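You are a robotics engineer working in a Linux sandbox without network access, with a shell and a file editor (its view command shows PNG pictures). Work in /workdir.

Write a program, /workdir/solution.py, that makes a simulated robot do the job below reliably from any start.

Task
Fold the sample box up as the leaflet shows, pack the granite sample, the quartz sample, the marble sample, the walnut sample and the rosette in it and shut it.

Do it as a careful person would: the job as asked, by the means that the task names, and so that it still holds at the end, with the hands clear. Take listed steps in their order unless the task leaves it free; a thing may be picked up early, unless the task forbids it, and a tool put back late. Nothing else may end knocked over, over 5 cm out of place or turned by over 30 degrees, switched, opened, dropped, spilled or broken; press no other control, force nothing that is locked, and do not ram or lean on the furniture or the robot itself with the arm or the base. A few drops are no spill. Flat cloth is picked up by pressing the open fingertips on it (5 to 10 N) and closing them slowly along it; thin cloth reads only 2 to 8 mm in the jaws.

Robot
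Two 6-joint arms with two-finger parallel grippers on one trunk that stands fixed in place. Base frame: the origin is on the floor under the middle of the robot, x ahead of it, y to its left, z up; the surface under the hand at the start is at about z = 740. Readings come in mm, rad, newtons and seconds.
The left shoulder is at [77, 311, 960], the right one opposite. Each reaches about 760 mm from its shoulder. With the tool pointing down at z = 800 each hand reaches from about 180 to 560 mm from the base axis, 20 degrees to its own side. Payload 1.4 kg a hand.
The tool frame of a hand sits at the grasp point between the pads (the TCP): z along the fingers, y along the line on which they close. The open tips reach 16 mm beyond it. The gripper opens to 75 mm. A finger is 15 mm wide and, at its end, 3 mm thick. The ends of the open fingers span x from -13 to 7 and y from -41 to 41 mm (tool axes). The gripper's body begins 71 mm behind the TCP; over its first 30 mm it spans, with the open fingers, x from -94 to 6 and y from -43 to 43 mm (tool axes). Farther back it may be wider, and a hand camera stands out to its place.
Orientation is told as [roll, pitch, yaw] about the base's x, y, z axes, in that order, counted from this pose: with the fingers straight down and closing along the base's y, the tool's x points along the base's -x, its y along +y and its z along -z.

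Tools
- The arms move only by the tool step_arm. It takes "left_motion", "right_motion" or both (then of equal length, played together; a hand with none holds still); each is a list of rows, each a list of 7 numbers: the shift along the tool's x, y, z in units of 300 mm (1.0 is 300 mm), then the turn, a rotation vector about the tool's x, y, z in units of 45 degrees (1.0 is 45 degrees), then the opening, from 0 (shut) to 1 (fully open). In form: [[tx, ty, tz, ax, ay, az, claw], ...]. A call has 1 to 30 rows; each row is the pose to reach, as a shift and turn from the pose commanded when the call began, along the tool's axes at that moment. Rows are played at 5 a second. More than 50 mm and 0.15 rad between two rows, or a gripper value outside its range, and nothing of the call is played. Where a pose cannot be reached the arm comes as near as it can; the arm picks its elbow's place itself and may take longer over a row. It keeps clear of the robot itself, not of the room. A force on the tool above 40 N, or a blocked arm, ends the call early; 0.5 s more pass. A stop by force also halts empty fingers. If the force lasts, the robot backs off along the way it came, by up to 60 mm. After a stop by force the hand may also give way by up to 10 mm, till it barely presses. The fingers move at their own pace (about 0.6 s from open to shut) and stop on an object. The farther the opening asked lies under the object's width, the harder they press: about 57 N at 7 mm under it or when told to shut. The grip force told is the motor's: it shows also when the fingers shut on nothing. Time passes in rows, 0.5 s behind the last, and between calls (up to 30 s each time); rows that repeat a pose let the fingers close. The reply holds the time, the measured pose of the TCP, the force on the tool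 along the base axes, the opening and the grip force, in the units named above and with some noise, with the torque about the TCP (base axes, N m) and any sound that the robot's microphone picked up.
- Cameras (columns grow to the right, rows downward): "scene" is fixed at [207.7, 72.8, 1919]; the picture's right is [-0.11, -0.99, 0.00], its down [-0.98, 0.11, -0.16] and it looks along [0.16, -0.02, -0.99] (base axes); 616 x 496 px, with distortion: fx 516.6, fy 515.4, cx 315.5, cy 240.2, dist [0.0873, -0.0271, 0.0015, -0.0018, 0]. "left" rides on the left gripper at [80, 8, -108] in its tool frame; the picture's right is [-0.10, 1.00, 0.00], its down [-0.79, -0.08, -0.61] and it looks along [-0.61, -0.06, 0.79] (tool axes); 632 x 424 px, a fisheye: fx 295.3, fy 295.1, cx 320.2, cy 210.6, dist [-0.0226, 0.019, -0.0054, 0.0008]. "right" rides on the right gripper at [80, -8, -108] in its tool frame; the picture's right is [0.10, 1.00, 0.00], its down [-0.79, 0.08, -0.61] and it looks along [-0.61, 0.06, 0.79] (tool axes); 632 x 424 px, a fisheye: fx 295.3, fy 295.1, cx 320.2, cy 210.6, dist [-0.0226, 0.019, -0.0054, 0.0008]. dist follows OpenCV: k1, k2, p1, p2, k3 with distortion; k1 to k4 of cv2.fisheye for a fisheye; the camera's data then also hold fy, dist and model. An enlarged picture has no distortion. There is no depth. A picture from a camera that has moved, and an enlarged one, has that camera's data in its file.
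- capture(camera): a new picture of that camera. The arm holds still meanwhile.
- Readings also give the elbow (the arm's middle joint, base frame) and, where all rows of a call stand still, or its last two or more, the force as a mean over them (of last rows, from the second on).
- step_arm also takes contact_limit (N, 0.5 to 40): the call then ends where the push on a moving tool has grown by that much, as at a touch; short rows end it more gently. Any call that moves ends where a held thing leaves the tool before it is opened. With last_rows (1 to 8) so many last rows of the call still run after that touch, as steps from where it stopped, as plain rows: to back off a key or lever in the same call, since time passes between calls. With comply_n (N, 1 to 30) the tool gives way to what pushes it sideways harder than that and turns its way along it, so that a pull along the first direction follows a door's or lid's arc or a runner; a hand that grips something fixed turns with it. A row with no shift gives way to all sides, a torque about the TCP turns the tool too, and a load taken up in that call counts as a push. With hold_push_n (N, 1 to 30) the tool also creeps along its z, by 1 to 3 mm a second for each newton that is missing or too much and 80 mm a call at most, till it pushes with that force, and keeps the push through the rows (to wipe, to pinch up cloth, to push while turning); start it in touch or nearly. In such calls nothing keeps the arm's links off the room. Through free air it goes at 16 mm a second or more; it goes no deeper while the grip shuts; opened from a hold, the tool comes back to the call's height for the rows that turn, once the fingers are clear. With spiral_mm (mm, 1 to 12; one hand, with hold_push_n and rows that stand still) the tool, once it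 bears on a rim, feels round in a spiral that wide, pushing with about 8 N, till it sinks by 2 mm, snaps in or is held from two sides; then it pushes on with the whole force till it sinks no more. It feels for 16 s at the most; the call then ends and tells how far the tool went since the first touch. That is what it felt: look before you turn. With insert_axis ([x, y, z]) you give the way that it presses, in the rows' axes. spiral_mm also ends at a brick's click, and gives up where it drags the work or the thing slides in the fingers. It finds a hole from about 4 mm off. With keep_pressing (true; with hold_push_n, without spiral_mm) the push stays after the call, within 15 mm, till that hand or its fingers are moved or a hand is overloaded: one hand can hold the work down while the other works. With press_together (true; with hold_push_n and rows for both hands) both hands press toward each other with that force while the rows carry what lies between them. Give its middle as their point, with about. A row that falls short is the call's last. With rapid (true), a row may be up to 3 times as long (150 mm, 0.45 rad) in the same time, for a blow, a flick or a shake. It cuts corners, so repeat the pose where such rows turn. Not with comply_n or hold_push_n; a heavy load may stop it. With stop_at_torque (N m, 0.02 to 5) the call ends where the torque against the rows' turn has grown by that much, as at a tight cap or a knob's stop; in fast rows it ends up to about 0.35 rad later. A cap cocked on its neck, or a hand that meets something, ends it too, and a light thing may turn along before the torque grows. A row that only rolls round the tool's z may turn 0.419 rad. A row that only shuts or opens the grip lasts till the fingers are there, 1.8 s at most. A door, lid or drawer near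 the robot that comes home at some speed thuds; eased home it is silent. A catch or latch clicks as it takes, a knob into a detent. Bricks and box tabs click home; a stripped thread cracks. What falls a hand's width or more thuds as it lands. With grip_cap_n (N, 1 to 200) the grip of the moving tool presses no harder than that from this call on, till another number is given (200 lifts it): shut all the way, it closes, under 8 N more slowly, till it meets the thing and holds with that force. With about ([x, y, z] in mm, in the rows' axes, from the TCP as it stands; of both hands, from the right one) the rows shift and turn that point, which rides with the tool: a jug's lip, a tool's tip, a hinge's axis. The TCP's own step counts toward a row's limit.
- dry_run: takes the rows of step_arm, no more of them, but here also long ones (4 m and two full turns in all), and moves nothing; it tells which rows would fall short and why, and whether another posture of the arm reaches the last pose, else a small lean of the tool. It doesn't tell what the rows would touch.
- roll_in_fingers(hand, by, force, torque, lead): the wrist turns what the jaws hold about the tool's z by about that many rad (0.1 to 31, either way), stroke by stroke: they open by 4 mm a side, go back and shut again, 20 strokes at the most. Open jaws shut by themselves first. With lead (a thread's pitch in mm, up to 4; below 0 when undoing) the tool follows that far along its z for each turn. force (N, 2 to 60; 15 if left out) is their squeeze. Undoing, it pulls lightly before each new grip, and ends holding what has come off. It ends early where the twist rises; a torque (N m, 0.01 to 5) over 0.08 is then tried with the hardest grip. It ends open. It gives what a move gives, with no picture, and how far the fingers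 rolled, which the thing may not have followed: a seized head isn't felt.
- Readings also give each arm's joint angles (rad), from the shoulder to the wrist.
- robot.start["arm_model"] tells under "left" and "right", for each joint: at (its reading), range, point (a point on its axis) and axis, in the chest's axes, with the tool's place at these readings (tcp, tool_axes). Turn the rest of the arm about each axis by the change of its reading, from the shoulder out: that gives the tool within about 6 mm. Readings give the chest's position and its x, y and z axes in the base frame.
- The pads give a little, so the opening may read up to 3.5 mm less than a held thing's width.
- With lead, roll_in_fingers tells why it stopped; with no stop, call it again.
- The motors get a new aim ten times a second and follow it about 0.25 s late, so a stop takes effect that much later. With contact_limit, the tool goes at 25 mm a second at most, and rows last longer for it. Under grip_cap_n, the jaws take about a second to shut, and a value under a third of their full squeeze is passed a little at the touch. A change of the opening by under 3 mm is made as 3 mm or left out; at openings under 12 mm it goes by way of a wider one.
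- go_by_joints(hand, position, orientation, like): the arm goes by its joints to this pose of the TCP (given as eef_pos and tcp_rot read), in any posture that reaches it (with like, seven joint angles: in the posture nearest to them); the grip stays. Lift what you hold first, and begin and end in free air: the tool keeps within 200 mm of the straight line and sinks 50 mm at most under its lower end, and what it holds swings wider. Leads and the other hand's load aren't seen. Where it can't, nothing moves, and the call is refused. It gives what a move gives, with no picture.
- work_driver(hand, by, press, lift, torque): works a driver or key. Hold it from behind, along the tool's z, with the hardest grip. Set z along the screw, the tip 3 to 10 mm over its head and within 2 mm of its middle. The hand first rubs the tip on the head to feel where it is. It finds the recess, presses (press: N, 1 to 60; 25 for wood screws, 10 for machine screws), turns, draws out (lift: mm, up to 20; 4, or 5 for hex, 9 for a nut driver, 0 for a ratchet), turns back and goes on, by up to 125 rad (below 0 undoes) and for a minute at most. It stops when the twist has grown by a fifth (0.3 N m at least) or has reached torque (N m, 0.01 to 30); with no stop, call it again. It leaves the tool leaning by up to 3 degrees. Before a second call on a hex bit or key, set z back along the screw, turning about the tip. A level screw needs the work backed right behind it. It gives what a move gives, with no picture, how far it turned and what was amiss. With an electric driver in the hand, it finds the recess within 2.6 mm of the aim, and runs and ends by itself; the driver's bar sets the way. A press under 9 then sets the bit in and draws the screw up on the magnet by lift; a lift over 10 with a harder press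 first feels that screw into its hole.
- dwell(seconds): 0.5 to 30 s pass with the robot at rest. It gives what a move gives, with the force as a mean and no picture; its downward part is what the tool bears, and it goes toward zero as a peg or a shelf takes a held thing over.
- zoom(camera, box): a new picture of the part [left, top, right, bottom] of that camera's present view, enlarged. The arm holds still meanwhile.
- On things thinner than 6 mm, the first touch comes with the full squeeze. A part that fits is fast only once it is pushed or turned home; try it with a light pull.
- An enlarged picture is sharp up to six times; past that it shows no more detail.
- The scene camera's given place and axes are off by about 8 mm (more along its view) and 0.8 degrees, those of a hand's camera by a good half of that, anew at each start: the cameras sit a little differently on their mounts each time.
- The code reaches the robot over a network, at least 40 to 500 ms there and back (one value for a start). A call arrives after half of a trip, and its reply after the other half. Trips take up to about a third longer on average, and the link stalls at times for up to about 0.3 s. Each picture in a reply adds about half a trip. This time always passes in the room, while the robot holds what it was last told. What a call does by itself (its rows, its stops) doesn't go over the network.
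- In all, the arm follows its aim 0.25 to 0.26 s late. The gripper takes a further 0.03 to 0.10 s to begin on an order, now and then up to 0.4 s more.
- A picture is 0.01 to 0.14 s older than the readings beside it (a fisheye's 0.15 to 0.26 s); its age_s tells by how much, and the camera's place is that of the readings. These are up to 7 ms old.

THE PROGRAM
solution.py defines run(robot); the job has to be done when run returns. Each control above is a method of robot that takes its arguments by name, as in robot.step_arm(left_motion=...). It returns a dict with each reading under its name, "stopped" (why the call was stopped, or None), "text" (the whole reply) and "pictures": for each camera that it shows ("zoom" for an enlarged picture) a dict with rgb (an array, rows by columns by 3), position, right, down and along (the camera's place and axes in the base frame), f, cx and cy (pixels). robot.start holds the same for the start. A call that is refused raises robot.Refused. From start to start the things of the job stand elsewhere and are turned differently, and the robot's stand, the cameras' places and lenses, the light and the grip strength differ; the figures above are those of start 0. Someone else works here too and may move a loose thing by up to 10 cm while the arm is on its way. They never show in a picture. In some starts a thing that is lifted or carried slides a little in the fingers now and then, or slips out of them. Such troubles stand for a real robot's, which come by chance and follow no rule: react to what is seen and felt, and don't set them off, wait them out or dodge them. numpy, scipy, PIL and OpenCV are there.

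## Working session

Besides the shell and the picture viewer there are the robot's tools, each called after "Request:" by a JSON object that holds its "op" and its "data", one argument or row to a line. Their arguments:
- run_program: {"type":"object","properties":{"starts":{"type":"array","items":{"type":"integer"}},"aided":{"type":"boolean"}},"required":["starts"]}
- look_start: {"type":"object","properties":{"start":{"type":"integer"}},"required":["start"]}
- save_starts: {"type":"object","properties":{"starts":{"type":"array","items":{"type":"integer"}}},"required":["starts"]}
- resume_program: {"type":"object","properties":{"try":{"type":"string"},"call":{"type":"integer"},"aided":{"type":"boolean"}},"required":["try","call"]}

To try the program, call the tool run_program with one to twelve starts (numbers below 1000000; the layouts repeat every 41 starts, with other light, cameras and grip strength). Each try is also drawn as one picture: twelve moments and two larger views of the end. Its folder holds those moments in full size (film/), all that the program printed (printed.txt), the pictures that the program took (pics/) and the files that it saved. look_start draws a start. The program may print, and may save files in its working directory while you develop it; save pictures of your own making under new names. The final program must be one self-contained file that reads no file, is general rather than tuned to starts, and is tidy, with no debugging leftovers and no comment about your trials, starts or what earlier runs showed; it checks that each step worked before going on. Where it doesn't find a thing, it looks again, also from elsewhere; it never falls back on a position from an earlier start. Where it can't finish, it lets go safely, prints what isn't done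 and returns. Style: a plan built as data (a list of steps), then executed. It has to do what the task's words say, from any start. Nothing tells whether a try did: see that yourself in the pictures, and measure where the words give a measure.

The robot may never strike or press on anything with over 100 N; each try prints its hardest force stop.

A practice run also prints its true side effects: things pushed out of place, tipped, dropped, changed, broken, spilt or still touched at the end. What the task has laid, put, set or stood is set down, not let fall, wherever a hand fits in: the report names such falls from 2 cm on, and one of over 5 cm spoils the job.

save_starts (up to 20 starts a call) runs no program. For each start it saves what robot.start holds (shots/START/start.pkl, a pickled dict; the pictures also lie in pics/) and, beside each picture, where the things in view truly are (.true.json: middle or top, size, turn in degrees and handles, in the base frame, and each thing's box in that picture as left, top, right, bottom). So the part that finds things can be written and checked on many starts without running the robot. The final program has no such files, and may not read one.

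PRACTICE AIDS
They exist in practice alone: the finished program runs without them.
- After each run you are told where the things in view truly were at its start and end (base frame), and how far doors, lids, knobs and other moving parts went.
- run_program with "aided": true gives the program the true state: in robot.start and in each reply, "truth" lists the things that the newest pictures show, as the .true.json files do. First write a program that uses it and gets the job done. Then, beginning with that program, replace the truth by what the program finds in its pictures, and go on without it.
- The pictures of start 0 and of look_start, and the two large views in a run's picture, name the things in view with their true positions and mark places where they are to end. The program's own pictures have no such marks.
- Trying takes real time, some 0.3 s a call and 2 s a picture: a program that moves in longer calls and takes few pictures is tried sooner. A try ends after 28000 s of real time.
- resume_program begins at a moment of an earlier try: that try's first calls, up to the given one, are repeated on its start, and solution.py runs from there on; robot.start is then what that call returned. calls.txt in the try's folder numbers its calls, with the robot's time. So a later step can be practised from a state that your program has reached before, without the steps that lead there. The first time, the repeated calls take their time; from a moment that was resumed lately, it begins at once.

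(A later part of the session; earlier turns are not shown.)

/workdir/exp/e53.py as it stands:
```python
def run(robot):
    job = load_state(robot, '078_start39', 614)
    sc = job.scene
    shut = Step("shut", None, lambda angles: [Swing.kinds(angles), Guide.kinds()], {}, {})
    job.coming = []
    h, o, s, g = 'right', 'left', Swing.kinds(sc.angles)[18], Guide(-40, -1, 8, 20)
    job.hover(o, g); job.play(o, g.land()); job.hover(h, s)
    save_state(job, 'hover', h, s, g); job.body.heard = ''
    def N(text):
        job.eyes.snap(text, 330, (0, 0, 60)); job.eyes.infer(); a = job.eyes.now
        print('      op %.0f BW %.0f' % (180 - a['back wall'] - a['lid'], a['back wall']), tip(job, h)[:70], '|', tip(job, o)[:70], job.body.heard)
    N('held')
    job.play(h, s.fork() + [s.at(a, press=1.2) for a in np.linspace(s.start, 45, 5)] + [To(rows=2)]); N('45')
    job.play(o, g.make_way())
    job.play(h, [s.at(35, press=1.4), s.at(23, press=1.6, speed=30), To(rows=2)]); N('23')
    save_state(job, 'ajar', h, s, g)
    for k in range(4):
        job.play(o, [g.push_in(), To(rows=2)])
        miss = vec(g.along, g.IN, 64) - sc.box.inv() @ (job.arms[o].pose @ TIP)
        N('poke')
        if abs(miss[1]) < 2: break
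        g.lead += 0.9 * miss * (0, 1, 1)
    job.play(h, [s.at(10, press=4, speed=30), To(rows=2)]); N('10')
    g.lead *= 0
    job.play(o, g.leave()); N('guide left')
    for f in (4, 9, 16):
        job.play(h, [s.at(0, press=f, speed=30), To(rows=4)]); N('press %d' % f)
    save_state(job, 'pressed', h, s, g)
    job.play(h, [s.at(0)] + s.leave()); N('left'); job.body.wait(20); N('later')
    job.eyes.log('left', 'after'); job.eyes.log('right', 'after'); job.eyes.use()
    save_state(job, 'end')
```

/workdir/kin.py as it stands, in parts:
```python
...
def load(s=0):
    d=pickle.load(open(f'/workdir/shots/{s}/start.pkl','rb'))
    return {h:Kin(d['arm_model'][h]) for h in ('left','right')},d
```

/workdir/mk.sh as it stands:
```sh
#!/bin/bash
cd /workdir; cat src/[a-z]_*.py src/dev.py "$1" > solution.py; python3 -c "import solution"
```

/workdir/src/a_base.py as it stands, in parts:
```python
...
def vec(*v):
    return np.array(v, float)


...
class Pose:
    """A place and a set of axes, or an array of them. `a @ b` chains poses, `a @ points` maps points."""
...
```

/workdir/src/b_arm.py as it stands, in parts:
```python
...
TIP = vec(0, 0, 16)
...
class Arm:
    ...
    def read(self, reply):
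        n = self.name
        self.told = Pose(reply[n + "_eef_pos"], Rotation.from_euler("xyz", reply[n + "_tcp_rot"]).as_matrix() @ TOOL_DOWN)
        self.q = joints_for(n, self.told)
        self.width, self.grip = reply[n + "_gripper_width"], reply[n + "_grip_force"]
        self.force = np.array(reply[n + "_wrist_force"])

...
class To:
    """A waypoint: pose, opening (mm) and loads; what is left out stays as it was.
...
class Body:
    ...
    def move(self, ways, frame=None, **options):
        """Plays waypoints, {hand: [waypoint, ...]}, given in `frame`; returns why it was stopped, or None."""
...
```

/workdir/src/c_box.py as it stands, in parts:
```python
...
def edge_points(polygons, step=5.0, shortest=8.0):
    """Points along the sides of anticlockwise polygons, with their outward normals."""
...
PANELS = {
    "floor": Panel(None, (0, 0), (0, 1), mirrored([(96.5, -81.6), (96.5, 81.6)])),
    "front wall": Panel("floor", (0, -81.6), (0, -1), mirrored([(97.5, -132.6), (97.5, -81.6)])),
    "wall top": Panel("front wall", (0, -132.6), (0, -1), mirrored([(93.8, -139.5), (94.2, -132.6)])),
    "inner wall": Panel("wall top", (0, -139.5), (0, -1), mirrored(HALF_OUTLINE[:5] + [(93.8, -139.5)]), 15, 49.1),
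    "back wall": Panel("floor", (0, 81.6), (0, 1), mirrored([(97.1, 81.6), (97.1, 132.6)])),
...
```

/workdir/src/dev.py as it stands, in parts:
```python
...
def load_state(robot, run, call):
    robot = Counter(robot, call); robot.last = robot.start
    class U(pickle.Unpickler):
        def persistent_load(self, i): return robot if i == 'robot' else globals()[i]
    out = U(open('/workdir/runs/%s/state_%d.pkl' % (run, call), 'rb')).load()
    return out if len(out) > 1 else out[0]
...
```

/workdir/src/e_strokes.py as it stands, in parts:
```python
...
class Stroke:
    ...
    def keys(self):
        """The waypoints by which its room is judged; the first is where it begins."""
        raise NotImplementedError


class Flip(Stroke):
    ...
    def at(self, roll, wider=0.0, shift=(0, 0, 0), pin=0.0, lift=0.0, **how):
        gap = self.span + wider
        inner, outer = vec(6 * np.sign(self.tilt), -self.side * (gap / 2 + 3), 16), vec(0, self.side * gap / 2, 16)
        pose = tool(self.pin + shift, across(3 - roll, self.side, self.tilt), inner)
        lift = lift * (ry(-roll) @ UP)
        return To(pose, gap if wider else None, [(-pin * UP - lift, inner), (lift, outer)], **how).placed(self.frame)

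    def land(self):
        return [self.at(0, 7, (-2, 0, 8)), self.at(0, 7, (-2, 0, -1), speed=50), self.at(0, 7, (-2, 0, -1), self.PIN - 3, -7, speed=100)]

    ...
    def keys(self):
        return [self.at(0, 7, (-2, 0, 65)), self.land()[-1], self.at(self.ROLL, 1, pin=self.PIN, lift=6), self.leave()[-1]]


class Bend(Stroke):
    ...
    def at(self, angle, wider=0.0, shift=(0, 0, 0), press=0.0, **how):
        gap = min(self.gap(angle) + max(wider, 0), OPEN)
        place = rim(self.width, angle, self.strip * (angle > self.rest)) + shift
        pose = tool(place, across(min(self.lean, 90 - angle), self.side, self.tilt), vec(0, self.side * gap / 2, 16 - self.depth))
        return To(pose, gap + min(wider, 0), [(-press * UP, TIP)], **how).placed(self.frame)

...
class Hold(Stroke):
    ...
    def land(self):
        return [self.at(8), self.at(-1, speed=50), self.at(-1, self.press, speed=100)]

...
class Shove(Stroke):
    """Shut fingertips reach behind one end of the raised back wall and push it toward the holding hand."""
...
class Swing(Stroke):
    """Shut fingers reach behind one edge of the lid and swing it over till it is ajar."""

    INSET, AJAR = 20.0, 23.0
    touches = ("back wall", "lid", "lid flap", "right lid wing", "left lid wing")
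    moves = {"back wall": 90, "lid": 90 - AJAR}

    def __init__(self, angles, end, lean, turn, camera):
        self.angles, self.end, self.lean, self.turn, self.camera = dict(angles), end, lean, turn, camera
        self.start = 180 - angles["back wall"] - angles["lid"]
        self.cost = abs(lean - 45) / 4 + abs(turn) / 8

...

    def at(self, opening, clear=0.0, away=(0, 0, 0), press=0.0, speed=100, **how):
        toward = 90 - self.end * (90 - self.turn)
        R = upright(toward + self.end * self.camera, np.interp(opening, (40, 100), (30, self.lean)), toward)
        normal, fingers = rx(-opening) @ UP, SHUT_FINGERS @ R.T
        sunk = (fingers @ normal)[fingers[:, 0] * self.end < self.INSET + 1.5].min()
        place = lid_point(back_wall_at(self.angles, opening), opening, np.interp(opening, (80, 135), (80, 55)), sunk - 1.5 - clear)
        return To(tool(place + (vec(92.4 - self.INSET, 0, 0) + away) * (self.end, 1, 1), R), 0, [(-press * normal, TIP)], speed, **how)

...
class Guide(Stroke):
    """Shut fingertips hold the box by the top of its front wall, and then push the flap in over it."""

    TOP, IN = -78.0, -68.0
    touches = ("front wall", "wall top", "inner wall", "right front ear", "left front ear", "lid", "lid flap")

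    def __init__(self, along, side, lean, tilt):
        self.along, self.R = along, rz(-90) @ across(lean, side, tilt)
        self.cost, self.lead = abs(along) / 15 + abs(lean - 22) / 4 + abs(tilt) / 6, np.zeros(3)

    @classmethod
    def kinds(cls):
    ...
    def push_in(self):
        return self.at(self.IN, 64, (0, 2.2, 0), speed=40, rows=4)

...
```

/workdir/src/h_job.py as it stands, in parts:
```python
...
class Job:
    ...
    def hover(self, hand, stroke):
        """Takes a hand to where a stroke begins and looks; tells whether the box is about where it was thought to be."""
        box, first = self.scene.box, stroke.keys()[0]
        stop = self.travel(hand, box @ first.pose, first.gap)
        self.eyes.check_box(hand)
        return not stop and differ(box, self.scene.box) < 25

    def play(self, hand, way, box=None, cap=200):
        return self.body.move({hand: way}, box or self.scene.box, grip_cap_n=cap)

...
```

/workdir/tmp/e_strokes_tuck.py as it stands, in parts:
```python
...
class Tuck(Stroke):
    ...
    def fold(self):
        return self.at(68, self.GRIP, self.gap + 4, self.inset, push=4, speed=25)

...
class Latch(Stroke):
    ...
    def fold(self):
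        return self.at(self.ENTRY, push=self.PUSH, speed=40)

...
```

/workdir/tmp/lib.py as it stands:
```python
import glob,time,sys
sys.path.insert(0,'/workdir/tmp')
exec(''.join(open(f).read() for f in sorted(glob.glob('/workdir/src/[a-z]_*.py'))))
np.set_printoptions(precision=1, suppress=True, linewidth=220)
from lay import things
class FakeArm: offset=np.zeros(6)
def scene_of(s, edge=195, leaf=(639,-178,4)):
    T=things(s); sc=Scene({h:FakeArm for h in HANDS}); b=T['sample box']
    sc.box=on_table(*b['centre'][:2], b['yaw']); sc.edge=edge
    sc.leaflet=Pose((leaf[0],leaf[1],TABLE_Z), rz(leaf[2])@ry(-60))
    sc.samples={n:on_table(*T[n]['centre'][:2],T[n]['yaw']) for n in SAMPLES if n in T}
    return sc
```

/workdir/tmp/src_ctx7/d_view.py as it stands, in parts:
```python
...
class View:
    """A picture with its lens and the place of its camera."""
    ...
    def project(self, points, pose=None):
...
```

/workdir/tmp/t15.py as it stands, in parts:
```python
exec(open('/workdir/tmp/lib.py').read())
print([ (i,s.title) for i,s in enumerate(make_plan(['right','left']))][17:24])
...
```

```bash
cd /workdir && python3 - <<'E'
s=open('src/e_strokes.py').read()
s=s.replace("    def at(self, opening, clear=0.0, away=(0, 0, 0), press=0.0, speed=100, **how):","    def at(self, opening, clear=0.0, away=(0, 0, 0), press=0.0, counter=0.0, speed=100, **how):")
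s=s.replace("opening, np.interp(opening, (80, 135), (80, 55)), sunk - 1.5 - clear)","opening, self.LEVER, sunk - 1.5 - clear)")
s=s.replace("0, [(-press * normal, TIP)], speed, **how)","0,\n                  [(-press * normal - vec(0, counter, 0), TIP)], speed, **how)")
s=s.replace("    INSET, AJAR = 20.0, 23.0","    INSET, LEVER, AJAR = 24.0, 50.0, 23.0")
s=s.replace("return self.at(self.IN, 64, (0, 2.2, 0), speed=40, rows=4)","return self.at(self.IN, 61, (0, 3.0, 0), speed=40, rows=4)").replace("TOP, IN = -78.0, -68.0","TOP, IN = -78.0, -69.0")
open('src/e_strokes.py','w').write(s)
s=open('exp/e53.py').read()
s=s.replace("load_state(robot, '078_start39', 614)","load_state(robot, '096_start39', 621)[0]").replace("Guide(-40, -1, 8, 20)","Guide(-25, -1, 8, 20)")
s=s.replace("job.hover(o, g); job.play(o, g.land()); job.hover(h, s)","job.play(o, [g.at(z=64)] + g.land()); job.hover(h, s)")
s=s.replace("s.at(a, press=1.2)","s.at(a, press=2)").replace("s.at(35, press=1.4), s.at(23, press=1.6, speed=30)","s.at(35, press=2.4), s.at(23, press=2.8, speed=30)")
s=s.replace("job.play(o, [g.push_in(), To(rows=2)])","job.body.move({o: [g.push_in(), To(rows=2)], h: [s.at(22, press=4, counter=2, rows=6)]}, sc.box)").replace("g.IN, 64)","g.IN, 61)")
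s=s.replace("s.at(10, press=4, speed=30)","s.at(8, press=9, counter=1, speed=30)").replace("for f in (4, 9, 16)","for f in (9, 16)")
open('exp/e54.py','w').write(s)
E
./mk.sh exp/e54.py
```

```text
(no output)
```

Request:
{"op": "resume_program", "data": {
  "try": "096_start39",
  "call": 621,
  "aided": true
}}

```text
start 39: the program ran to its end; ended at 1353 s after 31 calls; force stops 0; side effects: none; picture: runs/097_start39/film.png
truly, at the start (base frame, mm): sample box middle [420.0, -113.0, 741.0], turned -165.0 degrees; granite sample middle [377.0, 186.0, 750.0], turned 70.0 degrees; sample box inside top [420.0, -114.0, 743.0], turned -165.0 degrees; quartz sample middle [477.0, 130.0, 750.0], turned -102.0 degrees; marble sample middle [259.0, 308.0, 750.0], turned 135.0 degrees; walnut sample middle [607.0, 226.0, 749.0], turned -94.0 degrees; rosette middle [506.0, 245.0, 750.0], turned -142.0 degrees; sample box right front ear middle [275.0, -39.0, 741.0], turned to -0.0 degrees (shut 90.0, open 0.0); sample box inner wall middle [378.0, 47.0, 741.0], turned to -0.0 degrees (shut 90.0, open 0.0); sample box right side middle [301.0, -143.0, 741.0], turned to 0.0 degrees (shut 90.0, open 0.0); sample box front wall middle [393.0, -9.0, 741.0], turned to -0.0 degrees (shut 90.0, open 0.0); sample box wall top middle [386.0, 19.0, 741.0], turned to -0.0 degrees (shut 90.0, open 0.0); sample box left front ear middle [511.0, 22.0, 741.0], turned to -0.0 degrees (shut 90.0, open 0.0); sample box right back ear middle [328.0, -246.0, 741.0], turned to 0.0 degrees (shut 90.0, open 0.0); sample box back wall middle [447.0, -216.0, 741.0], turned to -0.0 degrees (shut 90.0, open 0.0); sample box left side middle [538.0, -82.0, 741.0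], turned to 0.0 degrees (shut 90.0, open 0.0)
truly, at the end (base frame, mm): sample box middle [352.0, -23.0, 741.0], turned -103.0 degrees; sample box inside top [354.0, -23.0, 743.0], turned -103.0 degrees; sample box wall top middle [276.0, -6.0, 793.0], turned to 81.1 degrees (shut 90.0, open 0.0); sample box front wall middle [272.0, -5.0, 767.0], turned to 89.5 degrees (shut 90.0, open 0.0); sample box inner wall middle [279.0, -7.0, 768.0], turned to 98.0 degrees (shut 90.0, open 0.0); sample box left front ear middle [290.0, 60.0, 767.0], turned to 89.6 degrees (shut 90.0, open 0.0); sample box lid flap middle [283.0, -8.0, 765.0], turned to 87.1 degrees (shut 90.0, open 0.0); sample box right back ear middle [414.0, -107.0, 767.0], turned to 89.6 degrees (shut 90.0, open 0.0); sample box right front ear middle [261.0, -72.0, 767.0], turned to 89.6 degrees (shut 90.0, open 0.0); sample box lid middle [358.0, -24.0, 789.0], turned to 93.0 degrees (shut 90.0, open 0.0); sample box right lid wing middle [336.0, -112.0, 769.0], turned to 94.3 degrees (shut 90.0, open 0.0); sample box left lid wing middle [375.0, 64.0, 769.0], turned to 95.6 degrees (shut 90.0, open 0.0); sample box right side middle [331.0, -118.0, 767.0], turned to 89.5 degrees (shut 90.0, open 0.0); sample box left side middle [373.0, 71.0, 767.0], turned to 89.5 degrees (shut 90.0, open 0.0); sample box back wall middle [432.0, -41.0, 767.0], turned to 89.5 degrees (shut 90.0, open 0.0); sample box left back ear middle [444.0, 26.0, 767.0], turned to 89.6 degrees (shut 90.0, open 0.0)
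truly, parts that move: sample box right front ear turns from 90 (shut) to 0 (open) degrees: -0 at the start, -0 to 89.6 on the way, 89.6 at the end; sample box inner wall turns from 90 (shut) to 0 (open) degrees: -0 at the start, -0 to 98 on the way, 98 at the end; sample box right side turns from 90 (shut) to 0 (open) degrees: 0 at the start, 0 to 89.5 on the way, 89.5 at the end; sample box front wall turns from 90 (shut) to 0 (open) degrees: -0 at the start, -0 to 90.5 on the way, 89.5 at the end; sample box wall top turns from 90 (shut) to 0 (open) degrees: -0 at the start, -0 to 81.3 on the way, 81.1 at the end; sample box left front ear turns from 90 (shut) to 0 (open) degrees: -0 at the start, -0 to 89.6 on the way, 89.6 at the end; sample box right back ear turns from 90 (shut) to 0 (open) degrees: 0 at the start, 0 to 90.9 on the way, 89.6 at the end; sample box back wall turns from 90 (shut) to 0 (open) degrees: -0 at the start, -0 to 90.5 on the way, 89.5 at the end
W 87 r tip [74.  25.9 69.1] goal [68.4 37.1 76. ] F [-0.   1.5  2.3] w 0.0  | l tip [-30.7 -66.3  57.2] goal [-25.1 -62.6  61.2] F [-1.4 -4.2  0.4]  
#636 poke: box [350, -24, 741] y259 t0 FLAP=100 WT=81 RW=94 IW=98 FW=90 RS=89 RBE=89 LID=78 LW=96
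      op 15 BW 87 r tip [73.8 25.5 69.1] goal [68.4 37.1 76. ] F [-0.6  1.9  1.9] w 0.0  | l tip [-30.5 -63.4  62.5] goal [-25.1 -65.   64.7] F [ 0.1 -0.1 -0.3]  
#638 poke: box [350, -24, 741] y259 t0 FLAP=101 WT=81 RW=94 IW=98 FW=90 RS=89 RBE=89 LID=77 LW=96
      op 15 BW 87 r tip [73.9 25.1 68.8] goal [68.4 37.1 76. ] F [0.3 0.9 2.8] w 0.0 g 3 | l tip [-29.6 -63.7  63.9] goal [-25.1 -70.1  63.3] F [ 0.6 -0.7  0. ]  
#640 10: box [352, -23, 741] y257 t0 WT=81 RW=94 RS=90 IW=98 FW=90 FLAP=88 RBE=91 LID=92 LW=96
      op -3 BW 91 r tip [76.4 20.4 50.1] goal [68.4 32.6 63.2] F [0.4 1.3 4.6] w 0.0 g 3 | l tip [-26.3 -56.5  65.8] goal [-25.1 -70.1  63.3] F [-0.2 -0.1 -0.7]  
#642 guide left: box [352, -23, 741] y257 t0 RW=94 RS=90 RBE=91 LID=92 WT=81 BW=90 RFE=90 FW=90 IW=98
      op -2 BW 90 r tip [76.4 20.4 50. ] goal [68.4 32.6 63.2] F [-0.9  2.2  4.8] w 0.0  | l tip [ -28.5 -109.5  116.6] goal [ -25.1 -112.1  115. ] F [ 2.4  2.7  
#644 press 9: box [352, -23, 741] y257 t0 RW=94 RS=90 RBE=90 LID=93 WT=81 BW=90 RFE=90 FW=90 IW=98
      op -2 BW 90 r tip [76.8 22.8 49.1] goal [68.4 31.6 55.5] F [ 1.8 -2.4 10.6] w 0.0  | l tip [ -28.4 -109.4  116.5] goal [ -25.1 -112.1  115. ] F [ 0.2 -0.2  
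#646 press 16: box [352, -23, 741] y257 t0 RW=94 RS=90 RBE=90 LID=93 WT=81 BW=90 RFE=90 FW=90 IW=98
      op -2 BW 90 r tip [77.3 22.6 48. ] goal [68.4 31.6 55.5] F [ 1.2 -2.  16.7] w 0.0  | l tip [ -28.3 -109.3  116.6] goal [ -25.1 -112.1  115. ] F [-0.5  0.5  
[state 646 t=-1] pressed
#648 left: box [352, -23, 741] y257 t0 WT=81 FW=90 IW=98 FLAP=87 RBE=90 RFE=90 LID=93 RW=94 LW=96
      op -3 BW 90 r tip [129.5 121.9 124.6] goal [128.4 119.8 125.5] F [-0.  -0.4 -2. ]  | l tip [ -28.2 -109.3  116.7] goal [ -25.1 -112.1  115. ] F [-0.1  0.5  
#650 later: box [352, -23, 741] y257 t0 WT=81 FW=90 IW=98 FLAP=87 RBE=90 RFE=90 LID=93 RW=94 LW=96
      op -3 BW 90 r tip [129.8 122.5 125.1] goal [128.4 119.8 125.5] F [-1.   1.  -0.2]  | l tip [ -27.7 -109.4  117.3] goal [ -25.1 -112.1  115. ] F [-0.1  1.4  
#651 left after: box [352, -23, 741] y257 t0 WT=81 FW=90 IW=98 LFE=90 FLAP=87 RBE=90 RFE=90 LID=93 RW=94
#652 right after: box [352, -23, 741] y257 t0 WT=81 FW=90 IW=98 LFE=90 FLAP=87 RBE=90 RFE=90 LID=93 RW=94
[state 652 t=-1] end
```

```bash
cd /workdir && cut -c1-200 runs/097_start39/printed.txt | head -14
```

```text
[state 624 t=-1] hover
#625 held: box [346, -23, 741] y261 t0 WT=81 IW=98 FW=90 RW=94 LS=89 RFE=90 LID=46 RBE=87 FLAP=71
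      op 74 BW 60 r tip [124.9  98.9 141.5] goal [123.4  96.8 144.4] F [0.1 0.2 0.7] w 0 | l tip [-29.9 -78.7  56.7] goal [-25.1 -78.1  56. ] F [ 0.4 -1.3  9.2]  
#627 45: box [346, -23, 741] y261 t0 RW=94 WT=81 IW=98 FW=90 LID=50 RBE=89 RS=89 LS=89 FLAP=72
      op 50 BW 80 r tip [68.9 59.6 95.1] goal [68.4 54.3 92.6] F [-0.8  4.3  1.7] w 0.0  | l tip [-29.9 -78.7  56.7] goal [-25.1 -78.1  56. ] F [ 0.1 -0.7  9.5]  
#630 23: box [346, -23, 741] y261 t0 RW=94 FLAP=71 WT=81 FW=90 RS=89 IW=98 RBE=90 LID=72 BW=90
      op 17 BW 90 r tip [71.7 31.6 70. ] goal [68.4 37.6 76.8] F [0.1 0.8 1.8] w 0.0 g 3 | l tip [ -29.  -108.5   64. ] goal [ -25.1 -108.1   64. ] F [1.  2.  0. 
[state 630 t=-1] ajar
#632 poke: box [347, -23, 741] y261 t0 FLAP=91 WT=81 RW=94 IW=98 FW=90 RS=89 RBE=90 LID=73 LW=96
      op 17 BW 90 r tip [72.6 28.4 69.4] goal [68.4 37.1 76. ] F [1.1 0.6 2. ] w 0.0 g 3 | l tip [-29.3 -76.2  60.7] goal [-25.1 -69.1  61. ] F [-1.4 -6.2  3.4]  
#634 poke: box [349, -24, 741] y259 t0 FLAP=97 WT=81 RW=94 IW=98 FW=90 RS=89 RBE=89 LID=78 LW=96
      op 16 BW 87 r tip [74.  25.9 69.1] goal [68.4 37.1 76. ] F [-0.   1.5  2.3] w 0.0  | l tip [-30.7 -66.3  57.2] goal [-25.1 -62.6  61.2] F [-1.4 -4.2  0.4]  
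#636 poke: box [350, -24, 741] y259 t0 FLAP=100 WT=81 RW=94 IW=98 FW=90 RS=89 RBE=89 LID=78 LW=96
      op 15 BW 87 r tip [73.8 25.5 69.1] goal [68.4 37.1 76. ] F [-0.6  1.9  1.9] w 0.0  | l tip [-30.5 -63.4  62.5] goal [-25.1 -65.   64.7] F [ 0.1 -0.1 -0.3]  
```

```bash
cd /workdir
cat src/c_box.py src/d_view.py; ls runs/*/look_*.pkl | cut -d/ -f2 | uniq -c | tr '\n' ' '
```

```text
# ----------------------------------------------------------------- the box
# Box frame: origin on the table under the middle of the floor, y toward the lid, z up.

CARD = 3.0
HALF_OUTLINE = [
    (36.5, -188.6), (37.7, -191.5), (68.9, -191.5), (70.7, -188.6), (90.7, -188.6), (94.2, -133.8), (97.6, -133.6),
    (97.4, -79.3), (100.2, -79.3), (100.2, -138), (135.8, -138), (145.8, -118), (146, -79.2), (147.8, -79.2),
    (147.8, 79.2), (146, 79.2), (145.8, 118), (135.8, 138), (100.2, 138), (100.2, 79.2), (97.2, 79.2), (97, 134),
    (93, 134), (92.9, 140), (100.8, 141.7), (110.7, 148.4), (119, 157.9), (127.9, 171.5), (135.3, 187.5),
    (135.3, 263.7), (93.2, 279.7), (93, 287), (87.7, 287), (75.7, 330)]


def mirrored(half):
    return np.array(half + [(-x, y) for x, y in half[::-1]], float)


OUTLINE = mirrored(HALF_OUTLINE)
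SLOTS = [np.array([(s * 34.7, -77.4), (s * 34.7, -72.5), (s * 71.9, -72.5), (s * 71.9, -77.4)])[::s] for s in (1, -1)]


def edge_points(polygons, step=5.0, shortest=8.0):
    """Points along the sides of anticlockwise polygons, with their outward normals."""
    points, normals = [], []
    for polygon in polygons:
        for a, b in zip(polygon, np.roll(polygon, -1, 0)):
            length = np.linalg.norm(b - a)
            if length >= shortest:
                n = max(1, int((length - 4) / step))
                d = (b - a) / length
                points.append(a + np.outer(2 + (np.arange(n) + 0.5) / n * (length - 4), d))
                normals.append(np.tile([d[1], -d[0]], (n, 1)))
    return np.concatenate(points), np.concatenate(normals)


class Panel:
    """A panel as it lies in the flat blank: its parent, a point of its crease, the way out from there, its corners."""

    def __init__(self, parent, crease, out, corners, spread=45.0, width=None):
        self.parent, self.crease, self.out = parent, vec(*crease, CARD / 2), vec(*out, 0)
        self.axis = np.cross(self.out, UP)
        corners = np.array(corners, float)
        area = (corners[:, 0] * np.roll(corners[:, 1], -1) - corners[:, 1] * np.roll(corners[:, 0], -1)).sum()
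        self.corners = corners if area > 0 else corners[::-1]
        self.width = np.median(np.sort((self.corners - crease) @ out)[-2:]) if width is None else width
        self.grips = (-spread, 0, spread)
        low, high = corners.min(0) + 8, corners.max(0) - 4
        inside = [p for p in np.mgrid[low[0]:high[0]:16, low[1]:high[1]:16].reshape(2, -1).T
                  if cv2.pointPolygonTest(np.float32(corners), tuple(p), False) > 0]
        flat = np.array([*self.corners, *edge_points([self.corners], 12)[0], *inside])
        self.points = np.c_[flat, np.full(len(flat), CARD / 2)]

    def frame(self, along=0.0):
        """On the table under the crease: x outward, y along the crease."""
        return Pose(self.crease * (1, 1, 0) - along * self.axis, np.c_[self.out, -self.axis, UP])


PANELS = {
    "floor": Panel(None, (0, 0), (0, 1), mirrored([(96.5, -81.6), (96.5, 81.6)])),
    "front wall": Panel("floor", (0, -81.6), (0, -1), mirrored([(97.5, -132.6), (97.5, -81.6)])),
    "wall top": Panel("front wall", (0, -132.6), (0, -1), mirrored([(93.8, -139.5), (94.2, -132.6)])),
    "inner wall": Panel("wall top", (0, -139.5), (0, -1), mirrored(HALF_OUTLINE[:5] + [(93.8, -139.5)]), 15, 49.1),
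    "back wall": Panel("floor", (0, 81.6), (0, 1), mirrored([(97.1, 81.6), (97.1, 132.6)])),
    "lid": Panel("back wall", (0, 132.6), (0, 1), mirrored([(93, 132.6), (93, 285.7)])),
    "lid flap": Panel("lid", (0, 285.7), (0, 1), mirrored([(88, 285.7), (75.7, 330)]), 30)}
SIDES = {"right": 1, "left": -1}
for side, s in SIDES.items():
    PANELS[side + " side"] = Panel("floor", (s * 96.5, 0), (s, 0), [(s * x, y) for x, y in (
        (96.5, -78), (147.8, -78), (147.8, 78), (96.5, 78))])
    for end, e in (("front", -1), ("back", 1)):
        PANELS[f"{side} {end} ear"] = Panel(side + " side", (s * 123, e * 78), (0, e), [(s * x, e * y) for x, y in (
            (100.2, 78), (100.2, 138), (135.8, 138), (145.8, 118), (146, 78))])
    PANELS[side + " lid wing"] = Panel("lid", (s * 92.4, 225), (s, 0), [(s * x, y) for x, y in (
        [(92.4, 140)] + HALF_OUTLINE[24:30] + [(92.4, 280)])], 20)


def fold(angles):
    """Where each panel's flat coordinates get to with the creases at these angles (numbers or arrays)."""
    poses = {}
    for name, panel in PANELS.items():
        R = about(panel.axis, angles.get(name, 0.0))
        turn = Pose(panel.crease - R @ panel.crease, R)
        poses[name] = poses[panel.parent] @ turn if panel.parent else turn
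    return poses


def card_points(angles, without=()):
    poses = fold(angles)
    return np.concatenate([poses[name] @ panel.points for name, panel in PANELS.items() if name not in without])


# Each sample's length, width and height, and its place in the box: x, y and the axis along which the fingers close.
SAMPLES = {"granite sample": (50, 50, 20), "quartz sample": (50, 50, 20), "marble sample": (50, 50, 20),
           "walnut sample": (70, 45, 19), "rosette": (56, 56, 20)}
PLACES = {"granite sample": (-56, 34, "y"), "quartz sample": (0, 34, "y"), "marble sample": (56, 34, "y"),
          "walnut sample": (-40, -29, "y"), "rosette": (42, -29, "x")}


def sample_points(name):
    """Points round the top of a sample, in its own frame."""
    length, width, height = SAMPLES[name]
    return np.array([(x * length / 2, y * width / 2, height) for x, y in product(np.linspace(-1, 1, 5), repeat=2)])


# ----------------------------------------------------------------- cameras

class View:
    """A picture with its lens and the place of its camera."""

    def __init__(self, picture, pose=None):
        self.rgb = np.asarray(picture["rgb"])
        self.pose = camera_pose(picture) if pose is None else pose
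        self.focal = vec(picture["f"], picture.get("fy", picture["f"]))
        self.centre = vec(picture["cx"], picture["cy"])
        self.model, self.dist = picture.get("model"), picture.get("dist")

    def project(self, points, pose=None):
        c = (pose or self.pose).inv() @ points
        x, y, z, k = c[..., 0], c[..., 1], c[..., 2], self.dist
        if self.model == "fisheye":
            r = np.hypot(x, y) + 1e-9
            a = np.arctan2(r, z)
            s = a * (1 + a ** 2 * (k[0] + a ** 2 * (k[1] + a ** 2 * (k[2] + a ** 2 * k[3])))) / r
            u, v = np.where(a < 1.06, x * s, -9), y * s
        else:
            z = np.maximum(z, 1e-3)
            u, v = np.clip(x / z, -1.5, 1.5), np.clip(y / z, -1.5, 1.5)
            if self.model == "radial":
                r2 = u * u + v * v
                s = 1 + r2 * (k[0] + r2 * (k[1] + r2 * k[4]))
                u, v = u * s + 2 * k[2] * u * v + k[3] * (r2 + 2 * u * u), v * s + k[2] * (r2 + 2 * v * v) + 2 * k[3] * u * v
        return np.stack([u, v], -1) * self.focal + self.centre


def sample(image, uv, outside=0):
    """Bilinear values of an image at pixel places of any shape."""
    uv = np.asarray(uv, np.float32)
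    flat = uv.reshape(1, -1, 2) if uv.ndim != 3 else uv
    out = cv2.remap(image, flat, None, cv2.INTER_LINEAR, borderMode=cv2.BORDER_CONSTANT, borderValue=outside)
    return out.reshape(uv.shape[:-1] + image.shape[2:])


# --------------------------------------------------------------- the blank

def dark_mask(view):
    """Where the picture shows the black grippers (or anything else as dark)."""
    value = cv2.GaussianBlur(view.rgb.max(2), (0, 0), 1)
    mask = cv2.morphologyEx((value < 0.45 * np.percentile(value, 90)).astype(np.uint8), cv2.MORPH_OPEN, np.ones((5, 5)))
    return cv2.dilate(mask, np.ones((9, 9))).astype(np.float32)


def find_edges(image, blocked, uv, normal, reach):
    """The steepest fall of brightness along each normal: its distance and whether there is one."""
    blur = max(0.7, reach / 12)
    steps = np.arange(-reach - 1, reach + 1.01, 0.5)
    line = uv[:, None] + steps[None, :, None] * normal[:, None]
    value = sample(cv2.GaussianBlur(image, (0, 0), blur), line)
    bad = sample(blocked, line, 1) > 0.01
    fall = np.where(bad[:, 1:-1], 0, value[:, :-2] - value[:, 2:])
    i = np.clip(fall.argmax(1), 1, fall.shape[1] - 2)
    a, b, c = (fall[np.arange(len(i)), i + k] for k in (-1, 0, 1))
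    distance = steps[1:-1][i] + 0.5 * np.clip(0.5 * (a - c) / (a - 2 * b + c - 1e-6), -1, 1)
    return distance, (b > 5.6 / blur) & (a > 0) & (c > 0) & ~bad[:, len(steps) // 2]


def fit_blank(view, blank, reaches=(30, 20, 12, 8, 5, 3, 3)):
    """The camera's pose relative to the flat blank, its information matrix and the count of agreeing edge points."""
    flat, normals = edge_points([OUTLINE] + SLOTS)
    slit = (np.abs(np.abs(flat[:, 0]) - 98.5) < 2.5) & (np.abs(flat[:, 1]) < 139) & (np.abs(normals[:, 0]) > 0.9)
    narrow = slit | ((np.abs(flat[:, 1] + 75) < 4) & (np.abs(flat[:, 0]) < 73))
    points = np.c_[flat, np.full(len(flat), CARD)]
    normals = np.c_[normals, np.zeros(len(flat))]
    blue, blocked = view.rgb[..., 2].astype(np.float32), dark_mask(view)
    camera = blank.inv() @ view.pose
    for reach in reaches:
        uv = view.project(points, camera)
        along = unit(view.project(points + np.cross(UP, normals), camera) - uv + 1e-9)
        n = np.c_[along[:, 1], -along[:, 0]]
        n *= np.sign(((view.project(points + normals, camera) - uv) * n).sum(1))[:, None]
        distance, found = find_edges(blue, blocked, uv, n, reach)
        found &= ~narrow | (reach <= 4)
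        J = np.stack([((view.project(points, nudge(camera, e)) - uv) * n).sum(1) / e.sum()
                      for e in np.diag([0.1] * 3 + [1e-3] * 3)], 1)
        J[~found] = 0
        x = np.zeros(6)
        for k in range(8):
            weight = found / (1 + ((distance - J @ x) / max(0.4, reach / 4 / (1 + k / 3))) ** 2) ** 2
            H = (J.T * weight) @ J + np.diag([1e-3] * 3 + [1e2] * 3)
            x = np.linalg.solve(H, (J.T * weight) @ distance)
        camera = nudge(camera, x)
    return camera, H, int((weight > 0.5).sum())


# ------------------------------------------------------------- calibration

def calibrate(arms, shots, blank):
    """Fits joint offsets, camera mounts and the blank's pose to shots (hand, q, camera in the blank, information)."""
    fixed = []
    for hand, q, seen, H in shots:
        spread = 0.3 ** 2 * np.linalg.inv(H) + np.diag([0.5 ** 2] * 3 + [np.radians(0.12) ** 2] * 3)
        fixed.append((q + SAG * weight_torques(hand, q), np.linalg.cholesky(np.linalg.inv(spread)).T))
    prior = np.r_[np.tile(np.r_[[0.8, 0.6, 0.6, 1.5, 1.5, 1.5], [4.0] * 3, np.radians([0.5] * 3)], 2), 50, 50, 0.3, 0.3]

    def unpack(x):
        x = x * prior
        mounts = {h: nudge(arms[h].mount_told, x[12 * i + 6:12 * i + 12]) for i, h in enumerate(HANDS)}
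        return {h: x[12 * i:12 * i + 6] for i, h in enumerate(HANDS)}, mounts, nudge(blank, [*x[24:27], 0, 0, x[27]])

    def misses(x):
        offsets, mounts, place = unpack(x)
        out = []
        for (hand, _, seen, _), (q, weight) in zip(shots, fixed):
            d = (place @ seen).inv() @ tool_at(hand, q + offsets[hand]) @ mounts[hand]
            out.append(weight @ np.r_[d.p, log_rot(d.R)])
        return np.r_[np.concatenate(out), x]

    best = least_squares(misses, np.zeros(28), loss="soft_l1", f_scale=2.0, max_nfev=12)
    offsets, mounts, place = unpack(best.x)
    for h in HANDS:
        arms[h].offset, arms[h].mount = offsets[h], mounts[h]
    return place, np.linalg.norm(best.fun[:-28].reshape(-1, 6), axis=1)
     21 029_start39       4 030_start39       3 031_start39       9 032_start39       2 033_start39       9 035_start39       2 036_start39       1 037_start39       2 038_start39       1 039_start39       3 040_start39       5 041_start39       3 042_start39      11 049_start39      19 050_start39      17 051_start39       8 052_start39       3 053_start39     113 054_start39      22 057_start39      10 058_start39       4 060_start39       4 061_start39       4 062_start39       4 063_start39       5 065_start39       1 066_start39       1 067_start39       1 068_start39       1 069_start39       1 070_start39       1 071_start39      21 072_start39       6 073_start39       4 074_start39       2 075_start39       4 076_start39       4 077_start39       5 078_start39       5 079_start39       2 080_start39      19 081_start39      25 082_start39       8 084_start39      13 085_start39       4 086_start39      15 087_start39      21 088_start39       7 089_start39       4 090_start39       5 091_start39       8 092_start39      24 093_start39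       4 094_start39       4 096_start39       3 097_start39 
```

```bash
cd /workdir && grep -n "^def \|^class \|    def \|^[A-Z_, ]* = " src/a_base.py | cut -c1-170; cat tmp/lay.py | head -30; ls shots/0 shots/0/pics
```

```text
10:HANDS = ("left", "right")
11:OTHER = {"left": "right", "right": "left"}
12:TABLE_Z = 740.0
13:UP = np.array([0.0, 0.0, 1.0])
14:TOOL_DOWN = np.diag([-1.0, 1.0, -1.0])
17:class Trouble(Exception):
23:def vec(*v):
27:def unit(v):
32:def norm(v):
36:def sin(deg):
40:def cos(deg):
44:def wrap(deg, period=360.0):
48:def rot(v):
53:def log_rot(R):
57:def about(axis, deg):
59:    K = np.cross(np.eye(3), axis)
64:def rx(deg):
68:def ry(deg):
72:def rz(deg):
76:class Pose:
79:    def __init__(self, p=(0, 0, 0), R=None):
84:    def stack(poses):
87:    def __getitem__(self, index):
90:    def __matmul__(self, other):
97:    def spread(self, points):
101:    def inv(self):
105:    def shifted(self, d):
108:    def towards(self, other, t):
111:    def yaw(self):
115:def turn_about(point, R):
120:def on_table(x, y, yaw):
124:def nudge(pose, x):
131:SHOULDER = {"left": vec(60, 300, 960), "right": vec(60, -300, 960)}
132:SHOULDER_OUT, UPPER_ARM, FOREARM, WRIST_LINK = 20.0, 264.0, np.hypot(245, 60), 74.0
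133:FOREARM_KINK = np.degrees(np.arctan2(60, 245))
134:WRIST_TO_TCP = vec(44, 0, 166.3)
135:LOWEST = vec(-145, -88, FOREARM_KINK + 24, -88, -88, -118)
136:HIGHEST = vec(145, 118, 175, 88, 88, 118)
137:LINK_MASS = vec(1.47, 0.98, 0.47, 0.40, 0.70)
140:def arm_points(hand, q):
150:def tool_at(hand, q):
151:    R = rz(q[..., 0]) @ ry(q[..., 1:4].sum(-1)) @ rx(q[..., 4]) @ rz(q[..., 5])
155:def joints_for(hand, pose):
159:    R = rz(-azimuth) @ pose.R
173:def joint_room(q):
178:def joint_axes(hand, q):
187:def joint_torques(hand, q, wrench):
194:def weight_torques(hand, q):
import json,glob,numpy as np
def things(s):
    out={}
    for f in glob.glob(f'/workdir/shots/{s}/pics/*.true.json'):
        t=json.load(open(f)); t=t if isinstance(t,list) else t.get('things',t)
        for x in t: out[x['name']]=x
    return out
NAMES=['granite sample','quartz sample','marble sample','walnut sample','rosette']
if __name__=='__main__':
  for s in range(41):
    T=things(s); b=T['sample box']; o=[]
    for n in NAMES:
        if n not in T: o.append(n[:3]+' ?'); continue
        c=np.array(T[n]['centre'][:2]); d=c-(60,300); r=np.linalg.norm(d); az=np.degrees(np.arctan2(d[1],d[0]))
        off=(T[n]['yaw']-az+45)%90-45 if n[0]!='w' else (T[n]['yaw']-az+90)%180-90
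        if r>520: o.append('%s(%d,%d) r%d o%d'%(n[:3],*c,r,off))
    print(s,b['centre'][:2],b['yaw']%360,' '.join(o))
shots/0:
pics
start.pkl

shots/0/pics:
000_left.json
000_left.png
000_left.true.json
000_right.json
000_right.png
000_right.true.json
000_scene.json
000_scene.png
000_scene.true.json
```

```bash
cd /workdir && cat > tmp/m1.py <<'E'
import pickle,cv2,numpy as np,sys
ims=[]
for s in map(int,sys.argv[1:]):
    st=pickle.load(open(f'/workdir/shots/{s}/start.pkl','rb'))
    im=np.array(st['pictures']['scene']['rgb'])[...,::-1].copy(); im=cv2.resize(im,(462,372),interpolation=cv2.INTER_AREA)
    cv2.putText(im,str(s),(5,20),0,0.7,(0,255,255),2); ims.append(im)
rows=[np.hstack(ims[i:i+4]) for i in range(0,len(ims),4)]
cv2.imwrite('/workdir/tmp/a.png',np.vstack(rows))
E
python3 tmp/m1.py 0 2 5 8 12 18 19 20 26 31 38 39; python3 - <<'E'
import pickle,numpy as np
np.set_printoptions(precision=2,suppress=True,linewidth=200)
P=[]
for s in range(41):
    st=pickle.load(open(f'/workdir/shots/{s}/start.pkl','rb')); p=st['pictures']['scene']
    P.append([s,*p['position'],*p['along'],p['f'],*np.array(p['rgb']).shape[:2],*st['left_eef_pos'],*st['right_eef_pos']])
P=np.array(P); print(P.min(0)); print(P.max(0)); print(p.keys()); print(np.unique(P[:,8:10],axis=0))
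print([ (int(r[0]), int(np.degrees(np.arccos(-r[6])))) for r in P])
E
```

```text
[    0.    -933.7  -1163.6   1357.9      0.12    -0.32    -0.99   422.3    496.     616.     242.3     82.     950.3    253.1   -256.4    950.2 ]
[  40.    303.3   383.1  2219.      0.6     0.78   -0.57  675.4   496.    616.    351.6   573.5  1022.4   370.3     9.2  1023.5 ]
dict_keys(['position', 'right', 'down', 'along', 'f', 'cx', 'cy', 'fy', 'dist', 'model', 'age_s', 'rgb'])
[[496. 616.]]
[(0, 9), (1, 8), (2, 14), (3, 54), (4, 21), (5, 21), (6, 10), (7, 13), (8, 20), (9, 23), (10, 47), (11, 20), (12, 15), (13, 17), (14, 23), (15, 14), (16, 18), (17, 16), (18, 19), (19, 14), (20, 18), (21, 53), (22, 11), (23, 50), (24, 11), (25, 19), (26, 55), (27, 22), (28, 12), (29, 17), (30, 17), (31, 18), (32, 21), (33, 37), (34, 20), (35, 14), (36, 19), (37, 16), (38, 20), (39, 42), (40, 55)]
```

View /workdir/tmp/a.png

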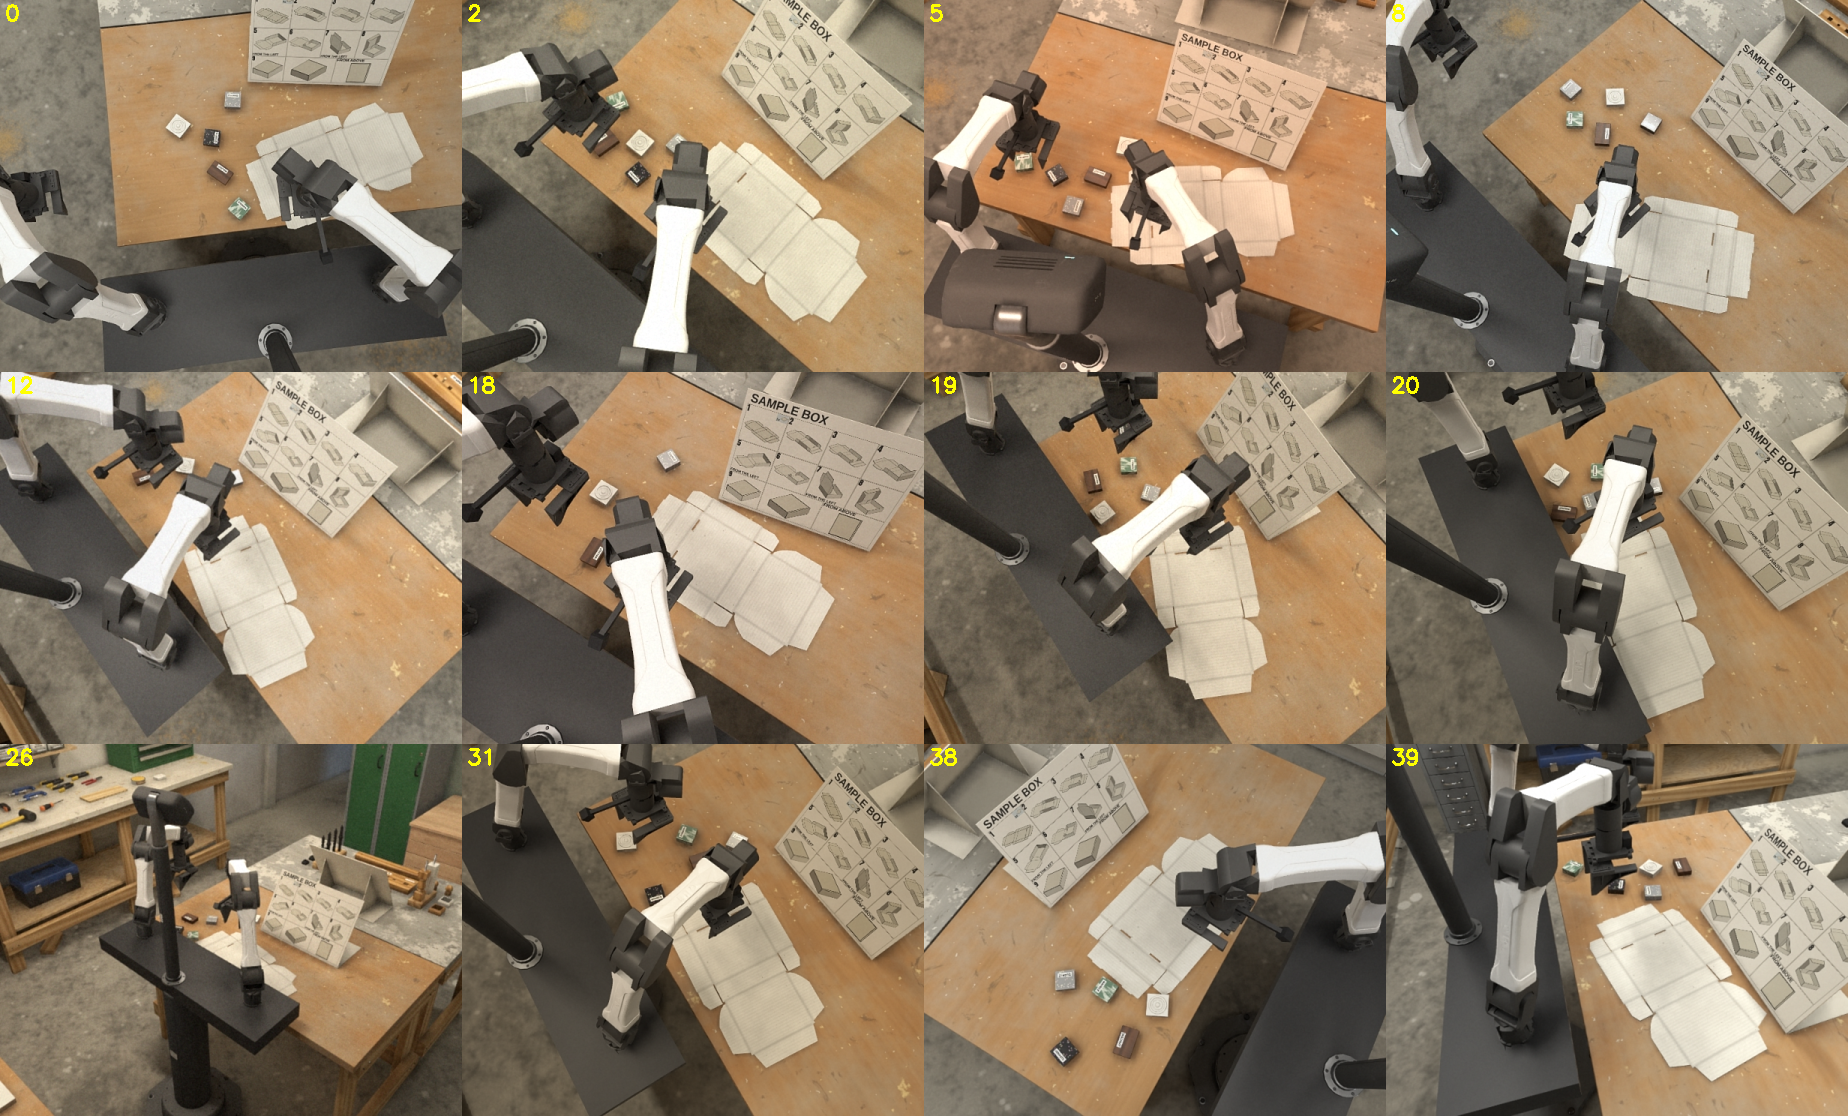

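```bash
cd /workdir && cat > tmp/looks.py <<'E'
import glob,pickle,sys
exec(open('/workdir/tmp/lib.py').read().split("from lay")[0])
def load(f):
    d=pickle.load(open(f,'rb')); d['view']=View(d['picture'],Pose(*d['pose'])); d['B']=Pose(*d['B']); d['f']=f; return d
def draw(view,box,angles,im=None,col=(0,255,0),k=1):
    im=cv2.resize(view.rgb[...,::-1].copy(),None,fx=k,fy=k,interpolation=cv2.INTER_CUBIC) if im is None else im
    P=fold(angles)
    for n,p in PANELS.items():
        e=edge_points([p.corners],6,3)[0]; uv=view.project((box@P[n])@np.c_[e,np.full(len(e),1.5)])
        for u in uv:
            if np.all(np.abs(u)<2000): cv2.circle(im,(int((u[0]+.5)*k*16-8),int((u[1]+.5)*k*16-8)),10,col,-1,cv2.LINE_AA,4)
    return im
def montage(ims,cols,name='/workdir/tmp/a.png'):
    ims=ims+[np.zeros_like(ims[0])]*(-len(ims)%cols)
    cv2.imwrite(name,np.vstack([np.hstack(ims[i:i+cols]) for i in range(0,len(ims),cols)]))
E
cat > tmp/m2.py <<'E'
exec(open('/workdir/tmp/looks.py').read())
fs=sorted(glob.glob('/workdir/runs/054_start39/look_*.pkl'))
fs=[fs[i] for i in (17,21,33,45,58,70,82)]+['/workdir/runs/092_start39/look_497.pkl','/workdir/runs/097_start39/look_651.pkl']
ims=[]
for f in fs:
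    d=load(f); im=d['view'].rgb[...,::-1].copy(); cv2.putText(im,f[-7:-4]+d['hand'][0]+d['note'][:30],(5,15),0,0.5,(0,255,255),1); ims.append(im)
montage(ims,3)
E
python3 tmp/m2.py
```

```text
(no output)
```

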